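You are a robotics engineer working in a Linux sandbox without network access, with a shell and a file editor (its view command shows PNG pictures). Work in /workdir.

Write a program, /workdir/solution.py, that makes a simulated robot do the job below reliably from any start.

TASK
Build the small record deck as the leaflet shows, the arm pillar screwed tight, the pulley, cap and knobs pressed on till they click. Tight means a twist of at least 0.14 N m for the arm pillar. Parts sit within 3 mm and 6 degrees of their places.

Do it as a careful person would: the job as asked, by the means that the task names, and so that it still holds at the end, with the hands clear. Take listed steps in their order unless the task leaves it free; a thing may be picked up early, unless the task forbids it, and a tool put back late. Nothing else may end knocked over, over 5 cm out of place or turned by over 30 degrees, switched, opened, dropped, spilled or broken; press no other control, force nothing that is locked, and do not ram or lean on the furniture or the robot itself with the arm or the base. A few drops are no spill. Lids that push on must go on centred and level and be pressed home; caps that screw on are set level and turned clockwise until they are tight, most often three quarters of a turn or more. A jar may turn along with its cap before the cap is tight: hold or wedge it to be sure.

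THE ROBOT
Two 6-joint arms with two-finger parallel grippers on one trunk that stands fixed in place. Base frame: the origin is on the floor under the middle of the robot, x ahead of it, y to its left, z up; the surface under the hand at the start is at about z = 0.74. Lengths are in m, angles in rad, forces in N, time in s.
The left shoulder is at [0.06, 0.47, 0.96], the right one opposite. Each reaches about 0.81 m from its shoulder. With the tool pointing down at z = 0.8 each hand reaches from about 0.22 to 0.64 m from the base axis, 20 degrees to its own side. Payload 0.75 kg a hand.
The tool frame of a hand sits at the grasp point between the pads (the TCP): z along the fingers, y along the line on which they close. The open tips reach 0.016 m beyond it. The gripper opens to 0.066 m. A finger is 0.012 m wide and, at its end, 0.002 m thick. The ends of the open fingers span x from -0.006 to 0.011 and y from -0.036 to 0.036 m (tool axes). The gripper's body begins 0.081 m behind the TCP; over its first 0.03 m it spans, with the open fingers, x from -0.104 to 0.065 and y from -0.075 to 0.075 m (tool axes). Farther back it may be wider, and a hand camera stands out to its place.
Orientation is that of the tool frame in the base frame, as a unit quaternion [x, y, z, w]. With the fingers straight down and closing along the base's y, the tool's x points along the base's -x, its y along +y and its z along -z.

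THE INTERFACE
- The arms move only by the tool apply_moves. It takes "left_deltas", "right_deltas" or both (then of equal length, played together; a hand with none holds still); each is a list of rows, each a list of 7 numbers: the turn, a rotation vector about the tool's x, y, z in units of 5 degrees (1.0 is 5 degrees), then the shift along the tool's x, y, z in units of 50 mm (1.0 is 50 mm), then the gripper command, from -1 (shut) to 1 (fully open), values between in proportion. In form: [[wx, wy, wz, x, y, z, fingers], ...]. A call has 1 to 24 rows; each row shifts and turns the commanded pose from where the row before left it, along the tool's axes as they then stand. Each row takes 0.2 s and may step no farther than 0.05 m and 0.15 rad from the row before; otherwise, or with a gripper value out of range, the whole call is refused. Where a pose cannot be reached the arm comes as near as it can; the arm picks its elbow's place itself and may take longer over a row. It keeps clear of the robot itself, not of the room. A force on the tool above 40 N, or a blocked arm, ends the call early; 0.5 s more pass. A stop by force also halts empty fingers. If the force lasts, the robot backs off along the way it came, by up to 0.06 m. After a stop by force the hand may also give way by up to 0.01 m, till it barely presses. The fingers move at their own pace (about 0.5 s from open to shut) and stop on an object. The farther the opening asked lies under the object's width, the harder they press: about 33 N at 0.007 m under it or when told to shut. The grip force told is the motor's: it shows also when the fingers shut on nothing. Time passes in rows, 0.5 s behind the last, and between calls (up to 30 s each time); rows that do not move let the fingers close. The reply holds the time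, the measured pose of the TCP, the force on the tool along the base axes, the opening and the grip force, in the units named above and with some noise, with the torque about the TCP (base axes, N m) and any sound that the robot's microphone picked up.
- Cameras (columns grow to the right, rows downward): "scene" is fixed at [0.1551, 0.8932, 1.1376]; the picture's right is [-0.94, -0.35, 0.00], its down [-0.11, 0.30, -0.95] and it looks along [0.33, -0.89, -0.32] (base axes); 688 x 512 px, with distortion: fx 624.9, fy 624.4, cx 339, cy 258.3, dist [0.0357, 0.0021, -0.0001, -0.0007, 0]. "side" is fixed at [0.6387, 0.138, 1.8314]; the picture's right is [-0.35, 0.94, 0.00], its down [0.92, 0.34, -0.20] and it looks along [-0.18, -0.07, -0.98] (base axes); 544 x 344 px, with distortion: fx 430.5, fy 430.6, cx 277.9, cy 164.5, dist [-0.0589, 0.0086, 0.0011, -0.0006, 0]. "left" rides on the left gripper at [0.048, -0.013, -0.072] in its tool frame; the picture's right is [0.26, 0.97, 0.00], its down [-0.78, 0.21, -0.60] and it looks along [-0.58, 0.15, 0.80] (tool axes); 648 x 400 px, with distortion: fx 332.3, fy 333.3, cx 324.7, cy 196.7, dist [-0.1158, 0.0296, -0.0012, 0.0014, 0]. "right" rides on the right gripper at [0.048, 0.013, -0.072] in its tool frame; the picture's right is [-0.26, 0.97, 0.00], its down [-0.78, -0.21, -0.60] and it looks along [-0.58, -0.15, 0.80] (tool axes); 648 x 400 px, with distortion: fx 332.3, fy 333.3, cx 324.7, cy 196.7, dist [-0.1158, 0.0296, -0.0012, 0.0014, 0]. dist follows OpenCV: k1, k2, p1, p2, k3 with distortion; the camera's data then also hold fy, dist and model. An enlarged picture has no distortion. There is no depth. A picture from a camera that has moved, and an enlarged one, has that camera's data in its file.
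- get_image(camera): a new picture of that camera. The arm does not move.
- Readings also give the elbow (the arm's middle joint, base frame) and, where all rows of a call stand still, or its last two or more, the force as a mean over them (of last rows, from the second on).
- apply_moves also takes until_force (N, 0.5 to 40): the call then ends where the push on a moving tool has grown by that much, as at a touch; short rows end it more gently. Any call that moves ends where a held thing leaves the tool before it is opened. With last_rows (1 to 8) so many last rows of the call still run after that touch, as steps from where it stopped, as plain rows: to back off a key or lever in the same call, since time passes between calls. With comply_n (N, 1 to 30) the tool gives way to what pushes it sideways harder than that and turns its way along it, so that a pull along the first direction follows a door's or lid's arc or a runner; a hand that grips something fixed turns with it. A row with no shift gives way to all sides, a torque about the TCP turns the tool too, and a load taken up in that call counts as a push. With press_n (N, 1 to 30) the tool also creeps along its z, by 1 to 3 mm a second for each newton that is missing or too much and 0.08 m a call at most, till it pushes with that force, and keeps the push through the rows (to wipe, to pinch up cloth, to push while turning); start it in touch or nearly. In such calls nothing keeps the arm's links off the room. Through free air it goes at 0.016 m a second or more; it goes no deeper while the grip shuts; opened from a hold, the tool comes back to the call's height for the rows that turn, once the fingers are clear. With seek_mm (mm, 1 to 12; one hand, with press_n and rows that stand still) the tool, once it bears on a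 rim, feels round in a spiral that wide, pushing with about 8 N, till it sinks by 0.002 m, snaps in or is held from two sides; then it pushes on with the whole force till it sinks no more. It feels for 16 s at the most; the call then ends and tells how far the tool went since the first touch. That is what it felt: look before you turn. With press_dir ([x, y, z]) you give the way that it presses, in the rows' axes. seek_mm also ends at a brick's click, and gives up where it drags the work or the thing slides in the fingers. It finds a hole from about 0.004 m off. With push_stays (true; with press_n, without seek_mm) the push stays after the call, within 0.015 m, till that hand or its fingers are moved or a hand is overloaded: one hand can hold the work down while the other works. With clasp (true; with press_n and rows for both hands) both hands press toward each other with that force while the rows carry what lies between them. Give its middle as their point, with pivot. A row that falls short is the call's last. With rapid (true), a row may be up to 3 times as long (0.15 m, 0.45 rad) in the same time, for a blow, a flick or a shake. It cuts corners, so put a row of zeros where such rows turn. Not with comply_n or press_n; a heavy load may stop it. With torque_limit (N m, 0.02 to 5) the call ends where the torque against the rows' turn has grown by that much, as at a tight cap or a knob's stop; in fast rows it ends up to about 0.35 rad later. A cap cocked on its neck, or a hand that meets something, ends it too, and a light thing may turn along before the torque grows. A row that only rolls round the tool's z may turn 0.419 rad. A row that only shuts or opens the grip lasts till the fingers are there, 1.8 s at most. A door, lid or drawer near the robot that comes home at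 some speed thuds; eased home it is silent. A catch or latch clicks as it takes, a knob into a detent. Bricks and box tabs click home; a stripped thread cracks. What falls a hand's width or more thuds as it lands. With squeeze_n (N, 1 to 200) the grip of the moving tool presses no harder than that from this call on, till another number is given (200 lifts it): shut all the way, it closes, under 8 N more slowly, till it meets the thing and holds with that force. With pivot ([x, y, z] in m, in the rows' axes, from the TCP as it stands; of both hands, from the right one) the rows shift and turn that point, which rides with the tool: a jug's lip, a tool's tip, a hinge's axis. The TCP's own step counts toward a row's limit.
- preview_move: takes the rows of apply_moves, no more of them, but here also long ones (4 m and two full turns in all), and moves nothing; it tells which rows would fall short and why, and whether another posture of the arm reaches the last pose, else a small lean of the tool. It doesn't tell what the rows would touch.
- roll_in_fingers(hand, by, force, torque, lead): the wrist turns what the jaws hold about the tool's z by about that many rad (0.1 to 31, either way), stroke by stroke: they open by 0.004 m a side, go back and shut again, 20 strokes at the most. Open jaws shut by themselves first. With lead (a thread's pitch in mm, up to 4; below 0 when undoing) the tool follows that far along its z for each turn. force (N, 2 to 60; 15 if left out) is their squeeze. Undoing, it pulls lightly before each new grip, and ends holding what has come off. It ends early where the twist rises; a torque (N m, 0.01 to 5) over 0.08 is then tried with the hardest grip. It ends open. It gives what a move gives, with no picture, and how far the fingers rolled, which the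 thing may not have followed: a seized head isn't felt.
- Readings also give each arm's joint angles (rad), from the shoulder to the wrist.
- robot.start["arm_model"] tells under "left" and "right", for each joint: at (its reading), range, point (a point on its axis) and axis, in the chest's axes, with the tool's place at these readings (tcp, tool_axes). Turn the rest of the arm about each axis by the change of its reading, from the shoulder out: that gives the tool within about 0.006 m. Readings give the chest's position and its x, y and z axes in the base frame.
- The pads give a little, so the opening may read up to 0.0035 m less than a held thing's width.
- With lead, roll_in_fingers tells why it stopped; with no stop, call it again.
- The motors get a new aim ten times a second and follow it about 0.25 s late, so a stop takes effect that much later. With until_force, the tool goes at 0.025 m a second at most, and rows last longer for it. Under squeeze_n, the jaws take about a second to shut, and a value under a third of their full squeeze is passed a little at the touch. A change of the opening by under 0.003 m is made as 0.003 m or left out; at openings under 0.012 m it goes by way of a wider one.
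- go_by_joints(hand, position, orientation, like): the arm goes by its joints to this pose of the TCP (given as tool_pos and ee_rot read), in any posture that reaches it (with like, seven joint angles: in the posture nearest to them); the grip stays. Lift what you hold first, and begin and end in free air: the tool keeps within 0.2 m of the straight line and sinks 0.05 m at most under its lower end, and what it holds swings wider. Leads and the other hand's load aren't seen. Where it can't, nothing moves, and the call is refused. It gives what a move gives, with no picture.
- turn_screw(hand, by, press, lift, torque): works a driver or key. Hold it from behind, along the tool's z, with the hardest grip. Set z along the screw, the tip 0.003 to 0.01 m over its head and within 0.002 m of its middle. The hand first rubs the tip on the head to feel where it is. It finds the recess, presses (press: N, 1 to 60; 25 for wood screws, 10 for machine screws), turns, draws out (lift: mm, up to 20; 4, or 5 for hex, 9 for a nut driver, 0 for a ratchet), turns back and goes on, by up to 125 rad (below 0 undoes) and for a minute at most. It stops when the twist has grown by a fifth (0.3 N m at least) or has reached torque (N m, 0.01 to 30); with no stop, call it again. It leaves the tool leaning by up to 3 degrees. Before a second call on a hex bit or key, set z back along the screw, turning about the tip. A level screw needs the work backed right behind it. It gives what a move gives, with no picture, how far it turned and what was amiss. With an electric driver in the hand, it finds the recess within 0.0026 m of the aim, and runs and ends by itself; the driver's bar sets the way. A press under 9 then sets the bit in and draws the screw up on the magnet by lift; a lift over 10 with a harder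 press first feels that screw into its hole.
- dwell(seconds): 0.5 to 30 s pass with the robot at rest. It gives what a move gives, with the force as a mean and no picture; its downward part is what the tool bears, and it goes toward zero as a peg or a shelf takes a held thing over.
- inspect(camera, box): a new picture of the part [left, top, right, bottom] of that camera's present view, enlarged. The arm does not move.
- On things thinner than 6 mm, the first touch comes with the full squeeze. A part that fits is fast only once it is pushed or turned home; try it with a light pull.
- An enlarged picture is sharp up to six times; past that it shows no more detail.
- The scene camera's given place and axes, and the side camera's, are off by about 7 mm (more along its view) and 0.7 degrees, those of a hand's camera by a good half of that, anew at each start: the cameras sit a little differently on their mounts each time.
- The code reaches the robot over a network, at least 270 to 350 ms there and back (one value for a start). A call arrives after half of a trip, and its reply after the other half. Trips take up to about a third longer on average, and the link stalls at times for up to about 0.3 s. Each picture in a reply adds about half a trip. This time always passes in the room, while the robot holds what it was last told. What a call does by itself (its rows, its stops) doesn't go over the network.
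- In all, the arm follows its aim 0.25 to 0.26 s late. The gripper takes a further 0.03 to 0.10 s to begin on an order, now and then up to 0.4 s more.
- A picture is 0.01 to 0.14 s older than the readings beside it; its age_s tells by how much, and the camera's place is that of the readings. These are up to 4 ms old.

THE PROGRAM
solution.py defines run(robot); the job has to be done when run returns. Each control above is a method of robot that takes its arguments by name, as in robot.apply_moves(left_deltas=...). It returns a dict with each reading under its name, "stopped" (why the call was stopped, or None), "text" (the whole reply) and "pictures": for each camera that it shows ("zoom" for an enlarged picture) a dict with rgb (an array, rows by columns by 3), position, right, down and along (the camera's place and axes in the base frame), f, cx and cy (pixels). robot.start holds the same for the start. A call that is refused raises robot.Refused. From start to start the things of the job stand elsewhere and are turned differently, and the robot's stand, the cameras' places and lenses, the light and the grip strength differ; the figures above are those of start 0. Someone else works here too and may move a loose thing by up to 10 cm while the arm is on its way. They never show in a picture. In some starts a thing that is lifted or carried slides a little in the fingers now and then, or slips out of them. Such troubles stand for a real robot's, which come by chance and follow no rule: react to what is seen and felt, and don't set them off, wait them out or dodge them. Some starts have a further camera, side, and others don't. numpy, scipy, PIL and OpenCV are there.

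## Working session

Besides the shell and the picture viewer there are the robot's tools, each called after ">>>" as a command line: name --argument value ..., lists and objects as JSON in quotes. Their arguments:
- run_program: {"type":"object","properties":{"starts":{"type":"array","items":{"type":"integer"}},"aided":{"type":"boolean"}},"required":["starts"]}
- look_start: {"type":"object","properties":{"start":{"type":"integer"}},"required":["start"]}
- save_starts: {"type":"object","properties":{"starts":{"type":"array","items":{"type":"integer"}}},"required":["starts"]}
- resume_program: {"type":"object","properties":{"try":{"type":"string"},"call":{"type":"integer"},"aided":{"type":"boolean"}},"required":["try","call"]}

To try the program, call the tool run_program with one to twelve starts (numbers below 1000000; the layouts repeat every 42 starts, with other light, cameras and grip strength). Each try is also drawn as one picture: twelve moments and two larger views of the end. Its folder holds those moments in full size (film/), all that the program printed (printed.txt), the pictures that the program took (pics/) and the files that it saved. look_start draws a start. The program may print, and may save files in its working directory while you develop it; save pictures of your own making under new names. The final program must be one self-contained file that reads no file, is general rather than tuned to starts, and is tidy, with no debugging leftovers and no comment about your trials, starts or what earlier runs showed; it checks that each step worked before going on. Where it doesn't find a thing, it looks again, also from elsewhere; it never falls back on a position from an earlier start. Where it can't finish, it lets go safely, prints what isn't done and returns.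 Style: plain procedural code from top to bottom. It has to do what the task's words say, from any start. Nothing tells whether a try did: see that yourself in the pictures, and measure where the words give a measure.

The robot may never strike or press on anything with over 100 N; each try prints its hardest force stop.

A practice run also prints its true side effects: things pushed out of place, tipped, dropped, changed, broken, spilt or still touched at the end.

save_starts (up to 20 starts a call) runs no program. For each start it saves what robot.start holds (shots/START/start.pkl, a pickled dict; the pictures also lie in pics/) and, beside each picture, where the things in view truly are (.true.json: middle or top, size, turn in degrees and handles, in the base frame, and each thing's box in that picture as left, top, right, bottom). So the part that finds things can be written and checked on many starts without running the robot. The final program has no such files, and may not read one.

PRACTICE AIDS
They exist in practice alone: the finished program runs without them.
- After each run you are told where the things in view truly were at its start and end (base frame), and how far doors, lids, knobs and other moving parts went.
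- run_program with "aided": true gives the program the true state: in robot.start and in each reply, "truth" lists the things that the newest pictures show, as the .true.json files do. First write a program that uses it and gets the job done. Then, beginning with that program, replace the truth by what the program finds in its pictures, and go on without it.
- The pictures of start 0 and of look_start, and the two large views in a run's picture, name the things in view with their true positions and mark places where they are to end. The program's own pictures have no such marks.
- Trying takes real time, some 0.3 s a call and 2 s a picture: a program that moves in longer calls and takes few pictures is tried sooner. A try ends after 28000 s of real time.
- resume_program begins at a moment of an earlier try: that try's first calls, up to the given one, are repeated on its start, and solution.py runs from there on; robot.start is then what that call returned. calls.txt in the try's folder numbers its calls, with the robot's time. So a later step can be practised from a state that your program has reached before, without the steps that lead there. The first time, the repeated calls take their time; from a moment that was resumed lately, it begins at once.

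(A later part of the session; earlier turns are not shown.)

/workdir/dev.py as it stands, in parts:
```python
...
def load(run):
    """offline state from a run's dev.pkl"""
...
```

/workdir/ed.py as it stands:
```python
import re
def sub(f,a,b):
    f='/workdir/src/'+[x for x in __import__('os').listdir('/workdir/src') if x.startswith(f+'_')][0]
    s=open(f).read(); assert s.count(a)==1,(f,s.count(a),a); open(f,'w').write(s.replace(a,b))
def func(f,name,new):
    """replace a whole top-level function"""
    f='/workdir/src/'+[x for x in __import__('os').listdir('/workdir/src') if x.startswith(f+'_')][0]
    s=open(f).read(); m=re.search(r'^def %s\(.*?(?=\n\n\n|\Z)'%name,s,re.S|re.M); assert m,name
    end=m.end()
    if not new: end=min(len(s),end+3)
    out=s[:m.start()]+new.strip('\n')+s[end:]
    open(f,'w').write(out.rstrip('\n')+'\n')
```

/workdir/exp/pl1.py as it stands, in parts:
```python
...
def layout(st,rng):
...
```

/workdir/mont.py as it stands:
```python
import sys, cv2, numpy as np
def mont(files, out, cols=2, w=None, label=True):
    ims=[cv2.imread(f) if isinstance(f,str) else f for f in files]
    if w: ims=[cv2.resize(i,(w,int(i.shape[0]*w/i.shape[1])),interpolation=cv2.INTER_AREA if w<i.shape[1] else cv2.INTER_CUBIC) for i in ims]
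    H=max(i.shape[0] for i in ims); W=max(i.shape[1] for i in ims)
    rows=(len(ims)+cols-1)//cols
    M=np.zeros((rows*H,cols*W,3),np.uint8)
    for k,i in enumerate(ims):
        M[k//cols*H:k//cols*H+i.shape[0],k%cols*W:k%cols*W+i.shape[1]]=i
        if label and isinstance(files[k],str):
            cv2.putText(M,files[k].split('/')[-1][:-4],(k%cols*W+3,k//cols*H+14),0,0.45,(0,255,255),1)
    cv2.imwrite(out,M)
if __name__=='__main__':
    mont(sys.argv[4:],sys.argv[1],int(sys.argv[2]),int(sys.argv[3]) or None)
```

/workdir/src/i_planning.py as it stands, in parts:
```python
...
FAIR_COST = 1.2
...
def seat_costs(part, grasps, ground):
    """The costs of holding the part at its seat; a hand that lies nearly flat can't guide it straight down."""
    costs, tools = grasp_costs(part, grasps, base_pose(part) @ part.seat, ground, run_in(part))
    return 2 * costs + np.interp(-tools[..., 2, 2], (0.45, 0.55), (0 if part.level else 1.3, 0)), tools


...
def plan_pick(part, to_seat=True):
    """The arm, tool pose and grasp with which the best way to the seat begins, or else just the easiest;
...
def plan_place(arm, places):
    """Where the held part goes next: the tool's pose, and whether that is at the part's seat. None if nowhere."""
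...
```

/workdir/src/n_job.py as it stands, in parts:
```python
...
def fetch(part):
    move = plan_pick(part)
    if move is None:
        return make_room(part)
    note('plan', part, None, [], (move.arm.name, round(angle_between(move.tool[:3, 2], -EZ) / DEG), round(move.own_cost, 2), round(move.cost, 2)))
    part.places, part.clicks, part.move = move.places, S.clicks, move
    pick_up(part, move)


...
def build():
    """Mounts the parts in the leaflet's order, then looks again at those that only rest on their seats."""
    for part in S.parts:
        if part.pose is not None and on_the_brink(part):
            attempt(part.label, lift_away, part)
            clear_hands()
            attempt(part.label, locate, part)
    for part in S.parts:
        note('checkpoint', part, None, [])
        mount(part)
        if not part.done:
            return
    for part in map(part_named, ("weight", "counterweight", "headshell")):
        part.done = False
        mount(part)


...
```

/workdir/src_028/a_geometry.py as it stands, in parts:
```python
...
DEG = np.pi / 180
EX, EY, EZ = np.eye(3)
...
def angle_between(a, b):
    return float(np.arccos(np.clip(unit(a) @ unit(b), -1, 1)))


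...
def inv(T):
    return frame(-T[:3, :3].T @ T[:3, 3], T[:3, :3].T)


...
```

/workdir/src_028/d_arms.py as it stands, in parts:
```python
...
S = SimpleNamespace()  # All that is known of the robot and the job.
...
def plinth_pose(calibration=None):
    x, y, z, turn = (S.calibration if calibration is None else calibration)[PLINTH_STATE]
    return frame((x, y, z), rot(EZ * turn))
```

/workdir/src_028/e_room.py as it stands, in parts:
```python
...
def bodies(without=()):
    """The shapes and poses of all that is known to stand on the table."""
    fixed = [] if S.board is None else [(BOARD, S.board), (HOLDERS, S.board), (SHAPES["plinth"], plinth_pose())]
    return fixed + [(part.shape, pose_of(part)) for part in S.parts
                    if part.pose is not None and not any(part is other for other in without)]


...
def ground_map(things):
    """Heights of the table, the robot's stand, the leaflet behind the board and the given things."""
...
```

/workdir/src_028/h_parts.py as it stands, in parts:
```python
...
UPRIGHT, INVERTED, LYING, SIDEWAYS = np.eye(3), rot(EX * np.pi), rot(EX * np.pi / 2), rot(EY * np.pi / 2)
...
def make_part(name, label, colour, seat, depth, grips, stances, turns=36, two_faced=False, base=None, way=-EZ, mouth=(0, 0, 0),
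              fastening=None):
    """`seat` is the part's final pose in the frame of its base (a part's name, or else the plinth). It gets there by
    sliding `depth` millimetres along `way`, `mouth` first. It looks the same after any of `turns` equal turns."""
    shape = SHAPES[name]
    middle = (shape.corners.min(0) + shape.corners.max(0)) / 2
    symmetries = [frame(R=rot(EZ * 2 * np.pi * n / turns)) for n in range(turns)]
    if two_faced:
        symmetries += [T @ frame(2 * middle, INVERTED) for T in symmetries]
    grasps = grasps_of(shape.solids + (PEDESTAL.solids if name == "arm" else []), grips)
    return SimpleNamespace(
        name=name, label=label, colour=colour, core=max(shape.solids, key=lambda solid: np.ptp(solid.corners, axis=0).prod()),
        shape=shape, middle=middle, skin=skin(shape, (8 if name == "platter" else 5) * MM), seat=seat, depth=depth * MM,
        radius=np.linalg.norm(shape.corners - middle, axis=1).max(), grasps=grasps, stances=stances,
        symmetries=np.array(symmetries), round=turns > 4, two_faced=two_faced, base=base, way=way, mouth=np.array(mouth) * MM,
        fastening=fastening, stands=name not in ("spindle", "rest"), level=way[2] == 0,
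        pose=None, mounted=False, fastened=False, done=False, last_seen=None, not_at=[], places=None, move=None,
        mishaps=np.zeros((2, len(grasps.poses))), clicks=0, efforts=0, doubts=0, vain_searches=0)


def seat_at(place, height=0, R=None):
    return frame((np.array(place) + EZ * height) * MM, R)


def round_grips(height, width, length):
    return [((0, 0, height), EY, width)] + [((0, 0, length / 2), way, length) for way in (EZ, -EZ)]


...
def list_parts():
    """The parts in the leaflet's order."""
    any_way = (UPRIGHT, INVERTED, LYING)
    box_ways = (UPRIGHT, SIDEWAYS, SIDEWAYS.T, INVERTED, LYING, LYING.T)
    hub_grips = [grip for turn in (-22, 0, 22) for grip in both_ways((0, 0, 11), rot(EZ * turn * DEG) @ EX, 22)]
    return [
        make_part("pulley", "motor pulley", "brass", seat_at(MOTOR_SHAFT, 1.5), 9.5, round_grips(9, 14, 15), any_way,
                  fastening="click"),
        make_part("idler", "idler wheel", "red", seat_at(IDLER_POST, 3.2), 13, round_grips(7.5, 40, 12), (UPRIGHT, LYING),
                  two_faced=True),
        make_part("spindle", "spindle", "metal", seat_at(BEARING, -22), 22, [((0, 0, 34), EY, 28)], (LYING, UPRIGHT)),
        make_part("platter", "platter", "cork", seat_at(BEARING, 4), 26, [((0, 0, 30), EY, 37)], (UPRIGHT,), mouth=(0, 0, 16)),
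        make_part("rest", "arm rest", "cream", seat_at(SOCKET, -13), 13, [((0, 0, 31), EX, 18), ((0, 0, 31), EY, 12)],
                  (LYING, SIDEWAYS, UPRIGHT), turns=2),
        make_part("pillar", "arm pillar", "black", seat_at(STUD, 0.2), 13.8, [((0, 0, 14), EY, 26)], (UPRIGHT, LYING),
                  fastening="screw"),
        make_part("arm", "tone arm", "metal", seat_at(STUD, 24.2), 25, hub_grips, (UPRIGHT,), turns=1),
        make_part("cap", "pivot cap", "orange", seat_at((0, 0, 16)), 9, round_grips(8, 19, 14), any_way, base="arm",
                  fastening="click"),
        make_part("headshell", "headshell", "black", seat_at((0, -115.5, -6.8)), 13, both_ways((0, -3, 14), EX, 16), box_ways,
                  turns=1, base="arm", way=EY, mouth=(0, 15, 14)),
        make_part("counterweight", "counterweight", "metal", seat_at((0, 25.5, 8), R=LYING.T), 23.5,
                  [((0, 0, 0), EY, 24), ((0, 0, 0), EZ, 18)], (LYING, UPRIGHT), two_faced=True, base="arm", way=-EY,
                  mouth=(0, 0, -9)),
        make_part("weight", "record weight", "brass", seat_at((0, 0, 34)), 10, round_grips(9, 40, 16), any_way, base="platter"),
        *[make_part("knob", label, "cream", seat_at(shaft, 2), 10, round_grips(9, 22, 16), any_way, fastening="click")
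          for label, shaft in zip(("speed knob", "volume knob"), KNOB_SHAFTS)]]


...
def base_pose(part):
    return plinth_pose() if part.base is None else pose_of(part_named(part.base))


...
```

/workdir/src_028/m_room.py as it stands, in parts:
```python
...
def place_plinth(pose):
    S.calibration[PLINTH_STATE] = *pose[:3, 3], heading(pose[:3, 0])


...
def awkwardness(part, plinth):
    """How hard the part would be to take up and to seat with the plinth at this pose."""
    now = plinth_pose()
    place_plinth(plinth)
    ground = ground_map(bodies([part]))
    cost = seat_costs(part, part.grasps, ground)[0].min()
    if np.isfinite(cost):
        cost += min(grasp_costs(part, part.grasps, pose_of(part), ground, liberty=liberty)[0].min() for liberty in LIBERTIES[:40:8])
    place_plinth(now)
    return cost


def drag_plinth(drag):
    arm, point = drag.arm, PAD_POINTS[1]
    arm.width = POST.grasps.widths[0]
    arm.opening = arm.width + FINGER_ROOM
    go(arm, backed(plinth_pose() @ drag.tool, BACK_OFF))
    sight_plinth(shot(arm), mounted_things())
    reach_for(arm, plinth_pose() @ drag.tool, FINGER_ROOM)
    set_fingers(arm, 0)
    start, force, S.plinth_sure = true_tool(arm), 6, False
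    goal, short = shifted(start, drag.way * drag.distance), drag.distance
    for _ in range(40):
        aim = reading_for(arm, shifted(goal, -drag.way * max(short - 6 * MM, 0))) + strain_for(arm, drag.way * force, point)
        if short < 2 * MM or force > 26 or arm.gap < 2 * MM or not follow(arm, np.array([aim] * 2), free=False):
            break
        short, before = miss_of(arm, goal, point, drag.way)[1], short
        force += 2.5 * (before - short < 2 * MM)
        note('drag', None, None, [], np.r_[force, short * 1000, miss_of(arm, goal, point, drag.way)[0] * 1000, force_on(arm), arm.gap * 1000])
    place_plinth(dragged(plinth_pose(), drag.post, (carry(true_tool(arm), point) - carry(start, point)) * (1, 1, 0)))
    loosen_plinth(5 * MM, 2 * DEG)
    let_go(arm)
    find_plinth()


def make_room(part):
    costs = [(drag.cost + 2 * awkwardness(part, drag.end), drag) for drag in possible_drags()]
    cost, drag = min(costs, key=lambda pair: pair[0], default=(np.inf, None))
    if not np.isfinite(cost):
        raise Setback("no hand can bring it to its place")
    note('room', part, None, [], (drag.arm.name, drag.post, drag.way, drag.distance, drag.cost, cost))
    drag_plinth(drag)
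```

```bash
cd /workdir && python3 - <<'E'
from ed import *
sub('h','''13, [((0, 0, 31), EX, 18), ((0, 0, 31), EY, 12)],
                  (LYING''','''13,
                  [((0, aside, 31), EX, 18) for aside in (0, -3, 3)] + [((0, 0, 31), EY, 12)], (LYING''')
sub('h','''        make_part("weight", "record weight", "brass", seat_at((0, 0, 34)), 10, round_grips(9, 40, 16), any_way, base="platter"),
''','')
sub('h','''KNOB_SHAFTS)]]''','''KNOB_SHAFTS)],
        make_part("weight", "record weight", "brass", seat_at((0, 0, 34)), 10, round_grips(9, 40, 16), any_way, base="platter")]''')
sub('h','efforts=0, doubts=0, vain_searches=0)','efforts=0, doubts=0, vain_searches=0, looked_ahead=False)')
sub('m','''    if np.isfinite(cost):
        cost +=''','''    if np.isfinite(cost) and part.pose is not None:
        cost +=''')
sub('m','''def drag_plinth(drag):''','''def stranded_knob(part):
    """A knob whose seat is all but out of reach, while the post that this part is about to cover can still be drawn."""
    if part.name not in ("pillar", "knob") or part.looked_ahead:
        return None
    part.looked_ahead, ground = True, ground_map(bodies())
    return next((knob for knob in S.parts if knob.name == "knob" and not knob.mounted
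                 and seat_costs(knob, knob.grasps, ground)[0].min() > FAIR_COST), None)


def drag_plinth(drag):''')
sub('n','''    move = plan_pick(part)
    if move is None:
        return make_room(part)
''','''    stranded = stranded_knob(part)
    move = None if stranded else plan_pick(part)
    if move is None:
        return make_room(stranded or part)
''')
sub('n','("weight", "counterweight", "headshell")','("counterweight", "headshell")')
E
cat > exp/pl2.py <<'E'
from dev import *
exec(open('/workdir/exp/pl1.py').read().split("if __name__")[0])
load('012_start2'); 
def drag_plinth(d):
    global s
    s+='[drag %s %s %dmm]'%(d.arm.name[0],(d.post[:2]*1000).round(),d.distance*1000); place_plinth(d.end)
for st in map(int,sys.argv[1:]):
    S.parts=list_parts(); layout(st,np.random.default_rng(st)); out=[]; t0=time.time(); S.first_plinth=plinth_pose()
    for p in S.parts:
        s=''
        for k in range(7):
            if p.pose is None: s+='?'; break
            stranded=stranded_knob(p)
            m=None if stranded else plan_pick(p)
            if m is None:
                try: make_room(stranded or p); continue
                except Setback:
                    s+='NOROOM'
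                    if stranded: continue
                    break
            s+='%s%d'%(m.arm.name[0].upper(),round(angle_between(p.grasps.poses[m.grasp][:3,2],-EZ)/DEG))+('(%.1f)'%m.own_cost if m.own_cost>0.6 else '')
            a=m.arm; a.held=p; a.grasp=inv(p.grasps.poses[m.grasp]); a.gap=m.width; p.pose=None
            r=plan_place(a,m.places); a.held=None
            if r is None: s+='NOPLACE'; break
            if r[1]:
                if m.cost-m.own_cost>0.8: s+='{%.1f}'%(m.cost-m.own_cost)
                break
            p.pose=r[0]@a.grasp
        p.pose=inv(plinth_pose())@base_pose(p)@p.seat; p.mounted=True
        out.append(p.name[:3]+':'+s)
    print(st,'%ds'%(time.time()-t0),*out,flush=True)
E
(./py exp/pl2.py 25 $(seq 0 14) > tmp/a.txt 2>&1 &  ./py exp/pl2.py $(seq 15 19) 24 $(seq 26 31) > tmp/b.txt 2>&1; wait); cat tmp/a.txt tmp/b.txt
```

```text
Traceback (most recent call last):
  File "/workdir/exp/pl2.py", line 16, in <module>
    try: make_room(stranded or p); continue
         ~~~~~~~~~^^^^^^^^^^^^^^^
  File "lib", line 2363, in make_room
  File "lib", line 2338, in drag_plinth
  File "lib", line 949, in go
  File "lib", line 941, in park
AttributeError: 'types.SimpleNamespace' object has no attribute 'q'
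15 17s pul:R90R65L10 idl:L18 spi:L18 pla:L18 res:R0 pil:R42 arm:R0 cap:R0 hea:R10 cou:R78 kno:L18 kno:R0 wei:R10
16 6s pul:L18 idl:L32 spi:L0 pla:L0 res:R10 pil:R54 arm:R18 cap:R18 hea:R0 cou:R65 kno:R48 kno:R0 wei:R38
17 14s pul:L10 idl:L10 spi:L10 pla:L10 res:R0 pil:R90R38 arm:R10 cap:R10 hea:R0 cou:R78 kno:R32 kno:R0 wei:R25
18 6s pul:L10 idl:L18 spi:L18 pla:L18 res:R0 pil:R48 arm:R0 cap:R10 hea:R0 cou:R78 kno:R25 kno:R0 wei:R18
19 5s pul:R25 idl:L48 spi:L48 pla:L45 res:R0 pil:R54 arm:R10 cap:R0 hea:R0 cou:R78 kno:R10 kno:R10 wei:R18
24 19s pul:L38 idl:L45 spi:L32 pla:L25 res:R0 pil:R102R48 arm:R10 cap:R10 hea:R0 cou:R90 kno:R0L18 kno:R10 wei:R10
26 33s pul:R48(0.7) idl:L0R32 spi:L45 pla:L48 res:R0 pil:R45 arm:R10 cap:R0 hea:R18 cou:R90 kno:R10L42 kno:R18 wei:R32
27 18s pul:R0 idl:L48 spi:R45 pla:L45 res:R32 pil:R54 arm:R10 cap:R10 hea:R0L38 cou:R90 kno:R90R38 kno:R32 wei:R0
28 27s pul:L32 idl:L38 spi:L10 pla:L10 res:R45 pil:R90R38 arm:R10L0 cap:R18 hea:R0L0 cou:R78 kno:L32 kno:R0L10 wei:R45
29 6s pul:L10 idl:L10 spi:L10 pla:L10 res:R0 pil:R42 arm:R10 cap:R10 hea:R0 cou:R102 kno:L10 kno:R10 wei:R25
30 23s pul:L45 idl:L38 spi:R32 pla:L32 res:R25 pil:R54 arm:R10 cap:R10 hea:R10L32 cou:R78 kno:R180R155R42 kno:R18 wei:R0
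31 11s pul:R18 idl:R32 spi:L48 pla:L48 res:R0 pil:R54 arm:R0 cap:R0 hea:R0 cou:R78 kno:R38{1.0} kno:R10 wei:R10
```

```bash
cd /workdir && cat exp/pl2.py && wc src/*.py 2>/dev/null; ls
```

```text
from dev import *
exec(open('/workdir/exp/pl1.py').read().split("if __name__")[0])
load('012_start2'); 
def drag_plinth(d):
    global s
    s+='[drag %s %s %dmm]'%(d.arm.name[0],(d.post[:2]*1000).round(),d.distance*1000); place_plinth(d.end)
for st in map(int,sys.argv[1:]):
    S.parts=list_parts(); layout(st,np.random.default_rng(st)); out=[]; t0=time.time(); S.first_plinth=plinth_pose()
    for p in S.parts:
        s=''
        for k in range(7):
            if p.pose is None: s+='?'; break
            stranded=stranded_knob(p)
            m=None if stranded else plan_pick(p)
            if m is None:
                try: make_room(stranded or p); continue
                except Setback:
                    s+='NOROOM'
                    if stranded: continue
                    break
            s+='%s%d'%(m.arm.name[0].upper(),round(angle_between(p.grasps.poses[m.grasp][:3,2],-EZ)/DEG))+('(%.1f)'%m.own_cost if m.own_cost>0.6 else '')
            a=m.arm; a.held=p; a.grasp=inv(p.grasps.poses[m.grasp]); a.gap=m.width; p.pose=None
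            r=plan_place(a,m.places); a.held=None
            if r is None: s+='NOPLACE'; break
            if r[1]:
                if m.cost-m.own_cost>0.8: s+='{%.1f}'%(m.cost-m.own_cost)
                break
            p.pose=r[0]@a.grasp
        p.pose=inv(plinth_pose())@base_pose(p)@p.seat; p.mounted=True
        out.append(p.name[:3]+':'+s)
    print(st,'%ds'%(time.time()-t0),*out,flush=True)
    92    281   2068 src/a_geometry.py
   181   1571  10807 src/b_shapes.py
   228   1521  11362 src/c_vision.py
   101    716   4953 src/d_arms.py
    97    592   4702 src/e_room.py
   251   1647  11445 src/f_motion.py
   330   2158  17446 src/g_looking.py
   113    827   6626 src/h_parts.py
   140    934   7470 src/i_planning.py
   211   1663  12621 src/j_finding.py
   391   2578  19904 src/k_handling.py
   121    917   6739 src/l_fastening.py
   107    666   5568 src/m_room.py
   182    890   7186 src/n_job.py
    69    270   3974 src/y_dev.py
  2614  17231 132871 total
bundle.py
dev.py
ed.py
exp
final.py
lg
mk
mont.py
pics
py
runs
shots
solution.py
sq
src
src_019
src_022
src_025
src_026
src_028
start0
tmp
```

```bash
cd /workdir && python3 - <<'E'
s=open('exp/pl2.py').read()
s=s.replace("for st in map(int","import dev; dev.drag_plinth=drag_plinth\nfor st in map(int",1)
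open('exp/pl2.py','w').write(s)
E
cat dev.py | head -30; cat py mk; (timeout 560 ./py exp/pl2.py 25 0 1 2 3 4 5 6 > tmp/pl2a.txt 2>&1 &) ; timeout 560 ./py exp/pl2.py 13 7 8 9 10 11 12 14 > tmp/pl2b.txt 2>&1; sleep 5; cat tmp/pl2a.txt tmp/pl2b.txt
```

```text
import os, glob, pickle, json, sys, time
ROOT=os.path.dirname(os.path.abspath(__file__)) if '__file__' in globals() and 'dev.py' in __file__ else '/workdir'
def source(): return ''.join(open(f).read() for f in sorted(glob.glob('/workdir/src/[a-w]_*.py')))
exec(compile(source(),'lib','exec'))
np.set_printoptions(precision=3,suppress=True,linewidth=200)
from mont import mont
def draw(view,items,scale=1,crop=None):
    img=np.ascontiguousarray(view.rgb[:,:,::-1]); 
    if scale!=1: img=cv2.resize(img,None,fx=scale,fy=scale,interpolation=cv2.INTER_CUBIC)
    allp=[]
    for k,(shape,T) in enumerate(items):
        e,px,n,d=visible_edges(shape,T,view,3/scale)
        px=(px+0.5)*scale-0.5; allp.append(px)
        for p in px: cv2.circle(img,(int(p[0]*16),int(p[1]*16)),8,[(0,255,0),(255,0,255),(0,255,255),(255,255,0)][k%4],-1,cv2.LINE_AA,4)
    if crop and len(allp[0]):
        lo=np.maximum(allp[0].min(0)-crop,0).astype(int); hi=(allp[0].max(0)+crop).astype(int); img=img[lo[1]:hi[1],lo[0]:hi[0]]
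    return img
def fitsz(img,w,h):
    s=min(w/img.shape[1],h/img.shape[0]); return cv2.resize(img,None,fx=s,fy=s,interpolation=cv2.INTER_AREA if s<1 else cv2.INTER_CUBIC)
NAMES={'deck plinth':'plinth','idler wheel':'idler','platter spindle':'spindle','deck platter':'platter','record weight':'weight','arm rest':'rest','tone arm':'arm','counterweight':'counterweight','headshell':'headshell','motor pulley':'pulley','arm pillar':'pillar','pivot cap':'cap','deck knob':'knob'}
def true_pose(t):
    n=NAMES[t['name']]; R=rot(EZ*t['yaw']*DEG); c=np.array(t['centre'])
    if n=='plinth': return frame([c[0],c[1],0.75+PLINTH_TOP],R)
    if n=='counterweight': R=R@rot(EX*np.pi/2)
    s=SHAPES[n].corners; return frame(c-R@(s.min(0)+s.max(0))/2,R)
class FakeRobot: pass
def load(run):
    """offline state from a run's dev.pkl"""
    import glob
    d=pickle.load(open(f'/workdir/runs/{run}/dev.pkl','rb'))
#!/bin/bash
cd /workdir; rm -f tmp/a.png; PYTHONPATH=/workdir:$PYTHONPATH OPENBLAS_NUM_THREADS=1 exec python3 "$@"
#!/bin/bash
# mk [extra.py]: builds solution.py from the sources; with an argument adds the dev hooks and that file
cd /workdir
if [ -n "$1" ]; then cat src/[a-w]_*.py src/y_dev.py "$@" > solution.py; else cat src/[a-w]_*.py > solution.py; fi
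python3 -m pyflakes solution.py 2>/dev/null | head; python3 -c "import ast;ast.parse(open('solution.py').read())"; wc -l solution.py
25 78s pul:L32 idl:L25 spi:L32 pla:L32 res:R54L38 pil:[drag l [105.  55.] 60mm]R48L0 arm:R10L38 cap:R48 hea:R18L32 cou:R102 kno:R18 kno:R0L25 wei:R18
0 11s pul:L38 idl:L45 spi:L25 pla:L25 res:R0 pil:R38 arm:R10 cap:R0 hea:R0 cou:R90 kno:R0L25 kno:R18 wei:R25
1 32s pul:R10 idl:L18 spi:L18 pla:L18 res:R54L42 pil:R54L0 arm:R0L32 cap:R45 hea:R0L25 cou:R65 kno:R38 kno:R0L25 wei:R18
2 7s pul:R0 idl:L38 spi:R25 pla:L38 res:R0 pil:R48 arm:R10 cap:R0 hea:R0 cou:R90 kno:R32 kno:R10 wei:R0
3 66s pul:L90L65L10 idl:L25 spi:L18 pla:L18 res:R0 pil:R38 arm:R0 cap:R0 hea:R0 cou:R78 kno:[drag r [ 56. -80.] 40mm]R25 kno:R0 wei:R10
4 5s pul:L25 idl:L32 spi:L38 pla:L32 res:R0 pil:R10 arm:R10 cap:R10 hea:R0 cou:R65 kno:R32 kno:R25 wei:R25
5 11s pul:R25(1.1) idl:L18 spi:L18 pla:L18 res:R0 pil:R42 arm:R0 cap:R0 hea:R0 cou:R78 kno:L18 kno:R0 wei:R10
6 5s pul:L32 idl:L42 spi:L42 pla:L38 res:R0 pil:R42 arm:R10 cap:R10 hea:R0 cou:R102 kno:R25 kno:R0 wei:R18
13 31s pul:L18 idl:L18 spi:L32 pla:L32 res:R38 pil:R54L54 arm:R48L54 cap:R48 hea:[drag r [-117.  -75.] 50mm]R25 cou:R48{1.1} kno:R18 kno:R10 wei:R10
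7 31s pul:L10 idl:L10 spi:L25 pla:L25 res:R38 pil:R42{1.2} arm:R48 cap:R42 hea:R32 cou:R102L102 kno:R90R38 kno:R10 wei:R10
8 6s pul:L25 idl:R25 spi:L32 pla:L32 res:R0 pil:R48 arm:R0 cap:R0 hea:R10 cou:R78 kno:R10 kno:R0 wei:R10
9 14s pul:L18 idl:L18 spi:L25 pla:L25 res:R0 pil:R38 arm:R0 cap:R0 hea:R18 cou:R90 kno:R102(0.9)R38 kno:R0 wei:R0
10 52s pul:L78R65R10 idl:L0 spi:L18 pla:L18 res:R38 pil:R115L42 arm:R54{0.9} cap:R48 hea:R48(1.1) cou:R90L78 kno:R90R42 kno:R18 wei:R10
11 44s pul:L10R54 idl:L54R42 spi:L45 pla:L45 res:R18 pil:R90R38 arm:R18 cap:R0 hea:R10L18 cou:R90 kno:R18L48 kno:R32 wei:R38
12 30s pul:R18(1.3) idl:L18 spi:L10 pla:L10 res:R54L42 pil:R90R38 arm:R10L0 cap:R32 hea:R0L0 cou:R102 kno:R45 kno:L38 wei:R25
14 10s pul:L48(0.9) idl:L25 spi:L18 pla:L18 res:R10 pil:R48 arm:R18 cap:R18 hea:R0 cou:R115 kno:R45 kno:R0 wei:R32
```

```bash
cd /workdir && cat src/n_job.py src/m_room.py src/l_fastening.py
```

```text
# ---------------------------------------------------------------- the job

TRIES = 10


def locate(part):
    """Makes sure where a loose part lies; if it has gone, looks round its last place and then everywhere."""
    doubtful, searches = [], ((0, 0), (0.13, 0.06), (0.25, 0.06), (np.inf, 0.08), (np.inf, 0.2))
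    for radius, margin in searches if part.vain_searches < 3 else searches[:1]:
        if radius == np.inf:
            for other in S.parts:
                other.pose = other.pose if other.mounted else None
        if radius == np.inf or (radius and part.last_seen is not None):
            points = table_points(margin)
            if radius < np.inf:
                points = points[np.linalg.norm((points - part.last_seen)[:, :2], axis=1) < radius]
            find_parts(survey(points))
        if part.pose is not None:
            place = carry(part.pose, part.core.centre)
            part.last_seen = place if part.last_seen is None or not radius else part.last_seen
            merit = examine(part)
            if merit > GOOD_MERIT:
                part.last_seen, part.not_at = place, []
                return
            doubtful += [(merit, part.pose)] if merit else []
            part.pose, part.not_at = None, part.not_at + [place] * (radius > 0)
    part.not_at, part.vain_searches = [], part.vain_searches + 1
    if not doubtful:
        raise Setback("it cannot be found")
    part.pose = max(doubtful, key=lambda pair: pair[0])[1]


def fetch(part):
    stranded = stranded_knob(part)
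    move = None if stranded else plan_pick(part)
    if move is None:
        return make_room(stranded or part)
    note('plan', part, None, [], (move.arm.name, round(angle_between(move.tool[:3, 2], -EZ) / DEG), round(move.own_cost, 2), round(move.cost, 2)))
    part.places, part.clicks, part.move = move.places, S.clicks, move
    pick_up(part, move)


def finish(part):
    """Looks how a mounted part sits, and fastens it, pushes it farther, takes it off again or counts it as done."""
    short, aside, turned = seat_error(part)
    note('error', part, None, [], np.array([short * 1000, aside * 1000, turned / DEG]))
    part.fastened |= part.fastening == "click" and S.clicks > part.clicks
    entered = aside < 2.5 * MM and turned < 9 * DEG and short < part.depth - 3 * MM
    if entered and part.fastening and not part.fastened and part.efforts < 5:
        part.efforts += 1
        part.fastened = press_home(part) if part.fastening == "click" else screw_tight(part, short)
    elif -2.8 * MM < short < {"click": 2.8, "screw": 1.4, None: 1.8}[part.fastening] * MM and aside < 2.5 * MM and turned < 5 * DEG:
        part.pose, part.done = inv(plinth_pose()) @ nearest_seat(part, base_pose(part), pose_of(part)), True
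    elif part.doubts < 1 or part.fastened:
        part.doubts += 1
        part.fastened &= part.fastening == "click"
    elif entered and not part.fastening and short > 1.8 * MM and part.efforts < 2:
        part.efforts += 1
        push_on(part, short)
    else:
        part.doubts = 0
        fetch(part)
        raise Setback("it did not sit right")


def advance(part):
    """Takes the next step toward having the part in its place."""
    holder = next((arm for arm in S.arms if arm.held is part), None)
    if holder:
        goal = plan_place(holder, part.places) if holder.mishaps < (1 if part.level else 3) else None
        if goal is None:
            put_aside(holder)
        else:
            (install if goal[1] else put_down)(holder, goal[0])
        holder.mishaps = 0
    elif part.mounted:
        finish(part)
    else:
        locate(part)
        fetch(part)


def recover(part):
    """After a setback: lets go of what isn't carried, and makes sure where the plinth and the board stand."""
    if part.move:
        part.mishaps[S.arms.index(part.move.arm), part.move.grasp] += 0.1
    for arm in S.arms:
        if arm.held and (arm.held.pose is not None or not holding(arm)):
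            part.last_seen = true_tool(arm)[:3, 3]
            let_go(arm)
            seat = base_pose(part) @ part.seat
            if part.pose is None and norm(part.last_seen - seat[:3, 3]) < 0.1:
                part.pose, part.mounted = inv(plinth_pose()) @ seat, True  # It may have stayed on its seat.
        arm.mishaps = arm.mishaps + 1 if arm.held else 0
    find_plinth()
    find_board()


def attempt(label, step, *arguments):
    """Takes a step; if it goes wrong in any way, says so and returns false."""
    try:
        step(*arguments)
    except Exception as reason:
        print("%s: %s" % (label, reason))
        note('SETBACK', None, None, [], '%s: %s' % (label, reason if isinstance(reason, Setback) else traceback.format_exc()))
        return False
    return True


def mount(part):
    """Works on the part till it is done or too much has gone wrong."""
    setbacks, upset = 0, False
    for _ in range(6 * TRIES):
        upset = not attempt(part.label, recover if upset else advance, part)
        setbacks += upset
        if part.done or setbacks > TRIES:
            break


def on_the_brink(part):
    """Whether the part lies on its round side at the board's very edge, from where a jolt would send it rolling off."""
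    x, y, _ = np.abs(carry(inv(S.board) @ part.pose, part.core.centre))
    return part.round and abs(part.pose[2, 2]) < 0.3 and abs(max(x - 0.39, y - 0.16)) < 4 * MM


def lift_away(part):
    locate(part)
    move = plan_pick(part, to_seat=False)
    if move and on_the_brink(part):
        pick_up(part, move)


def get_ready(camera):
    views = look_round(camera)
    learn_green(views)
    S.parts, S.first_plinth = list_parts(), plinth_pose()
    find_parts(views)
    note('found', None, None, views, ['%s %.2f' % (p.name[:4], p.fit.merit) for p in S.parts if p.pose is not None])


def build():
    """Mounts the parts in the leaflet's order, then looks again at those that only rest on their seats."""
    for part in S.parts:
        if part.pose is not None and on_the_brink(part):
            attempt(part.label, lift_away, part)
            clear_hands()
            attempt(part.label, locate, part)
    for part in S.parts:
        note('checkpoint', part, None, [])
        mount(part)
        if not part.done:
            return
    for part in map(part_named, ("counterweight", "headshell")):
        part.done = False
        mount(part)


def clear_hand(arm):
    if arm.held and arm.held.pose is not None:
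        let_go(arm)
    elif arm.held:
        put_aside(arm)
    park(arm)


def clear_hands():
    for arm in sorted(S.arms, key=lambda arm: arm.held is None):
        for _ in range(3):
            if attempt(arm.name + " hand", clear_hand, arm):
                break


def run(robot):
    start_up(robot)
    if any(attempt("looking round", get_ready, camera) for camera in ("scene", "right", "left")):
        build()
    clear_hands()
    faults = [part.label + (" is not in its place" if not part.done else " is not known to be fast")
              for part in S.parts or list_parts() if not part.done or (part.fastening and not part.fastened)]
    print("Not done: " + "; ".join(faults) if faults else "The record deck is built.")


# ---------------------------------------------------------------- making room
# Where the plinth stands so that a part or its seat is out of reach, it is drawn aside by one of its bare posts.

FEET = np.array([(x, y, 0) for x in (-122, 122) for y in (-82, 82)]) * MM
MOST_SHIFT, MOST_TURN = 0.04, 20 * DEG
POST = SimpleNamespace(symmetries=np.array([np.eye(4), END_FOR_END]),
                       grasps=grasps_of(cylinder(3, -10, 0, "metal").solids, [((0, 0, -3.5), EX, 6)]))


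def place_plinth(pose):
    S.calibration[PLINTH_STATE] = *pose[:3, 3], heading(pose[:3, 0])


def dragged(pose, post, shift):
    """The plinth's pose after this point of it has been drawn along, with its four feet sliding."""
    for _ in range(8):
        lever = pose[:3, :3] @ post
        turn = np.cross(lever, shift / 8)[2] / (FEET[0] @ FEET[0] + lever @ lever)
        pose = shifted(turned_about(pose, carry(pose, post), turn), shift / 8)
    return pose


def overhang(pose):
    """How far the outermost foot of the plinth would stand beyond the board's edge."""
    return (np.abs(carry(inv(S.board) @ pose, FEET)) - BOARD.corners.max(0))[:, :2].max()


def possible_drags():
    """The ways of drawing the plinth that a hand can make, which leave it on the board, clear of all else
    and near where it first stood."""
    pose, ground = plinth_pose(), ground_map(bodies())
    floor = ground_map(bodies()[:2] + [(part.shape, part.pose) for part in S.parts if part.pose is not None and not part.mounted])
    outline_points, drags = skin(SimpleNamespace(solids=SHAPES["plinth"].solids[:1]), 5 * MM), []
    for part in S.parts:
        post = part.seat[:3, 3] + EZ * part.depth
        for angle in np.arange(0, 2 * np.pi, np.pi / 8) if part.name in ("idler", "pillar", "knob") and not part.mounted else ():
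            way = rot(EZ * angle) @ EX
            costs, tools = grasp_costs(POST, POST.grasps, frame(carry(pose, post), rot(EZ * angle)), ground)
            for distance in np.arange(0.01, 0.085, 0.01):
                end = dragged(pose, post, way * distance)
                change = twist_between(S.first_plinth, end)
                reached = [np.where(reach_margin(arm, moved(own, way * (distance + 0.01))) > 0.05, 0, np.inf)
                           for arm, own in zip(S.arms, tools)]
                efforts = costs + POST.grasps.costs + reached
                if (not np.isfinite(efforts).any() or norm(change[:2]) > MOST_SHIFT or abs(change[5]) > MOST_TURN
                        or overhang(end) > max(overhang(pose), -0.01)
                        or height_at(floor[ROOMY], carry(end, outline_points)).max() > S.board[2, 3] + 6 * MM):
                    break
                n, grasp = np.unravel_index(efforts.argmin(), efforts.shape)
                drags.append(SimpleNamespace(arm=S.arms[n], tool=inv(pose) @ tools[n, grasp], post=post, way=way,
                                             distance=distance, end=end, cost=efforts.min() + 4 * distance))
    return drags


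def awkwardness(part, plinth):
    """How hard the part would be to take up and to seat with the plinth at this pose."""
    now = plinth_pose()
    place_plinth(plinth)
    ground = ground_map(bodies([part]))
    cost = seat_costs(part, part.grasps, ground)[0].min()
    if np.isfinite(cost) and part.pose is not None:
        cost += min(grasp_costs(part, part.grasps, pose_of(part), ground, liberty=liberty)[0].min() for liberty in LIBERTIES[:40:8])
    place_plinth(now)
    return cost


def stranded_knob(part):
    """A knob whose seat is all but out of reach, while the post that this part is about to cover can still be drawn."""
    if part.name not in ("pillar", "knob") or part.looked_ahead:
        return None
    part.looked_ahead, ground = True, ground_map(bodies())
    return next((knob for knob in S.parts if knob.name == "knob" and not knob.mounted
                 and seat_costs(knob, knob.grasps, ground)[0].min() > FAIR_COST), None)


def drag_plinth(drag):
    arm, point = drag.arm, PAD_POINTS[1]
    arm.width = POST.grasps.widths[0]
    arm.opening = arm.width + FINGER_ROOM
    go(arm, backed(plinth_pose() @ drag.tool, BACK_OFF))
    sight_plinth(shot(arm), mounted_things())
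    reach_for(arm, plinth_pose() @ drag.tool, FINGER_ROOM)
    set_fingers(arm, 0)
    start, force, S.plinth_sure = true_tool(arm), 6, False
    goal, short = shifted(start, drag.way * drag.distance), drag.distance
    for _ in range(40):
        aim = reading_for(arm, shifted(goal, -drag.way * max(short - 6 * MM, 0))) + strain_for(arm, drag.way * force, point)
        if short < 2 * MM or force > 26 or arm.gap < 2 * MM or not follow(arm, np.array([aim] * 2), free=False):
            break
        short, before = miss_of(arm, goal, point, drag.way)[1], short
        force += 2.5 * (before - short < 2 * MM)
        note('drag', None, None, [], np.r_[force, short * 1000, miss_of(arm, goal, point, drag.way)[0] * 1000, force_on(arm), arm.gap * 1000])
    place_plinth(dragged(plinth_pose(), drag.post, (carry(true_tool(arm), point) - carry(start, point)) * (1, 1, 0)))
    loosen_plinth(5 * MM, 2 * DEG)
    let_go(arm)
    find_plinth()


def make_room(part):
    costs = [(drag.cost + 2 * awkwardness(part, drag.end), drag) for drag in possible_drags()]
    cost, drag = min(costs, key=lambda pair: pair[0], default=(np.inf, None))
    if not np.isfinite(cost):
        raise Setback("no hand can bring it to its place")
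    note('room', part, None, [], (drag.arm.name, drag.post, drag.way, drag.distance, drag.cost, cost))
    drag_plinth(drag)


# ---------------------------------------------------------------- pressing and screwing

PRESSING_FORCES = (10, 14) + (17,) * 7 + (21,) * 8 + (25,) * 8
THREAD_PITCH = 1.25 * MM
TIGHT_TWIST = 0.14  # N m


def plan_press(part):
    """The arm and the tool pose for pressing on the middle of the part's top, and the point of the tips that does it."""
    top, ground = carry(pose_of(part), part.middle) + EZ * part.middle[2], ground_map(bodies([part]))
    ways, options = [(turn, tilt) for tilt in GRASP_TILTS[:10] for turn in np.arange(-0.9, 1, 0.3)], []
    for arm in S.arms:
        turns = [tool_turned(heading(top - arm.shoulder) + turn, tilt) for turn, tilt in ways]
        tips = [FINGER_TIP - EX * np.clip(30 * R[2, 0], -5, 5) * MM for R in turns]
        tools = np.array([frame(top - R @ tip, R) for R, tip in zip(turns, tips)])
        costs = tool_costs(arm, moved(tools, -EZ * 2 * MM), 0, ground, -EZ * 0.02) + [abs(turn) * tilt for turn, tilt in ways]
        options.append((costs.min(), arm, tools[costs.argmin()], tips[costs.argmin()]))
    cost, arm, tool, tip = min(options, key=lambda option: option[0])
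    if not np.isfinite(cost):
        raise Setback("it cannot be reached for pressing")
    return arm, tool, tip


def touch_top(arm, tool, tip):
    """Sets the shut finger tips lightly on the middle of the part's top."""
    go(arm, shifted(tool, EZ * 0.015))
    must(glide(arm, shifted(tool, EZ * 0.006), stride=0.008))
    close_in(arm, tool, tip, -EZ, 1 * MM, 0.8 * MM, 2.5 * MM)
    stalls = 0
    for _ in range(6):
        across, short = miss_of(arm, tool, tip, -EZ)
        must(nudge(arm, tip, 0.6 * across * (short > -0.5 * MM) - EZ * (max(short, 0) + 1.5 * MM), -EZ, free=False))
        stalls += short < 1 * MM and short - miss_of(arm, tool, tip, -EZ)[1] < 0.4 * MM
        note('touch', None, None, [], np.r_[force_on(arm), (carry(true_tool(arm), tip) - carry(tool, tip)) * 1000])
        if stalls > 1 or (short < 1 * MM and force_on(arm)[2] > 3.5):
            return


def rock_home(arm, tip, way):
    """Presses ever harder till there is a click. A part only clicks while it stands straight, and a slanted hand
    cocks it, so the tips rock it to and fro, less hard than would make them slip."""
    start, clicks = carry(true_tool(arm), tip), S.clicks
    outward, aside = unit((start - arm.shoulder) * (1, 1, 0)), np.zeros(3)
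    slant = true_tool(arm)[:3, 2] @ outward
    for force in PRESSING_FORCES:
        pressed = lean(arm, aside - EZ * force, tip)
        drift = (carry(true_tool(arm), tip) - start) * (1, 1, 0)
        note('press', None, None, [], np.r_[force, aside @ outward, force_on(arm), np.r_[drift @ outward, np.cross(outward, drift)[2], carry(true_tool(arm), tip)[2] - start[2]] * 1000, 0])
        if not pressed or S.clicks > clicks or norm(drift) > 4.5 * MM or norm(force_on(arm)) > 36:
            return
        aside = aside - 1000 * (drift - outward * (drift @ outward))
        if drift @ outward * way > 0.9 * MM or aside @ outward * way > (0.4 + 0.5 * slant * way) * force:
            aside, way = aside - outward * way * 7, -way
        elif force > PRESSING_FORCES[0]:
            aside = aside + outward * way * 3.5


def press_home(part):
    """Presses on the part's top with the shut finger tips; true if it has clicked."""
    arm, tool, tip = plan_press(part)
    arm.opening, clicks = 0, S.clicks
    touch_top(arm, tool, tip)
    rock_home(arm, tip, 1 if part.efforts % 2 else -1)
    lean(arm, np.zeros(3), tip)
    withdraw(arm, EZ * 0.015)
    loosen_plinth(0.7 * MM, 0.25 * DEG)
    S.plinth_sure = False
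    return S.clicks > clicks


def plan_stroke(part):
    """The grasp that lets a hand turn the mounted part farthest clockwise in one stroke."""
    pose, ground, count = pose_of(part), ground_map(bodies([part])), len(part.symmetries)
    pose = frame(pose[:3, 3])
    tools, best = pose @ part.symmetries[::-1] @ part.grasps.poses[:, None], None
    for arm in S.arms:
        costs = tool_costs(arm, tools.reshape(-1, 4, 4), part.grasps.widths[0] + FINGER_ROOM, ground, -EZ * 0.005)
        fine, joints = costs.reshape(-1, count) < 0.45, joints_for(arm, tools)
        linked = fine & np.roll(fine, -1, 1) & (np.abs(np.roll(joints, -1, 1) - joints).max(2) < 0.45)
        runs = np.cumprod([np.roll(linked, -n, 1) for n in range(count // 2)], axis=0).sum(0)
        worth = runs * (1.2 - tools[:, :, 2, 2] - 3 * part.grasps.costs[:, None])
        grasp, first = np.unravel_index(worth.argmax(), worth.shape)
        if runs[grasp, first] > 1 and (best is None or worth.max() > best.worth):
            best = SimpleNamespace(arm=arm, tool=tools[grasp, first], width=part.grasps.widths[0], room=FINGER_ROOM,
                                   part_in_hand=inv(tools[grasp, first]) @ pose, worth=worth.max(),
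                                   angle=runs[grasp, first] * 2 * np.pi / count)
    return best


def is_tight(twists):
    """Whether the twist lies well enough above that of the free turning: clearly, or after it had begun to rise."""
    rises = np.array(twists) - np.median(twists[:-2] + [0.04] * 3)
    return rises[-1] > TIGHT_TWIST + (0.03 if max(rises[-3:-1], default=0) > 0.1 else 0.07)


def screw_tight(part, short):
    """Turns the part clockwise, stroke by stroke, till the twist says that it is tight; false if it never does."""
    move, twists = plan_stroke(part), []
    if move is None:
        raise Setback("there is no room to turn it")
    note('stroke', part, None, [], (move.arm.name, move.angle / DEG, angle_between(move.tool[:3, 2], -EZ) / DEG))
    arm, S.plinth_sure, sinking = move.arm, False, THREAD_PITCH * move.angle / (2 * np.pi)
    angles = np.linspace(0, move.angle, 3 * int(np.ceil(move.angle / 0.8)) + 1)[1:]
    for _ in range(int((max(short, 0) + 1.5 * THREAD_PITCH) / sinking) + 1):
        grip(part, move)
        first, middle = shifted(true_tool(arm), -EZ * 1.5 * MM), (true_tool(arm) @ arm.grasp)[:3, 3]
        for piece_of_turn in np.reshape([reading_for(arm, turned_about(first, middle, -angle)) for angle in angles], (-1, 3, 6)):
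            must(follow(arm, piece_of_turn, free=False))
            twists.append(S.reading[arm.name + "_moment"][2])
            if is_tight(twists):
                break
        note('turn', part, None, [], (twists[-len(angles) // 3:], [(t['centre'], t['yaw']) for t in true_of('pillar')]))
        drift = np.r_[(true_tool(arm) @ arm.grasp)[:2, 3], middle[2] - sinking] - pose_of(part)[:3, 3]
        part.pose, move.tool = inv(plinth_pose()) @ shifted(pose_of(part), drift), shifted(move.tool, drift)
        let_go(arm)
        if is_tight(twists):
            break
    loosen_plinth(2.5 * MM, 1 * DEG)
    return is_tight(twists)
```

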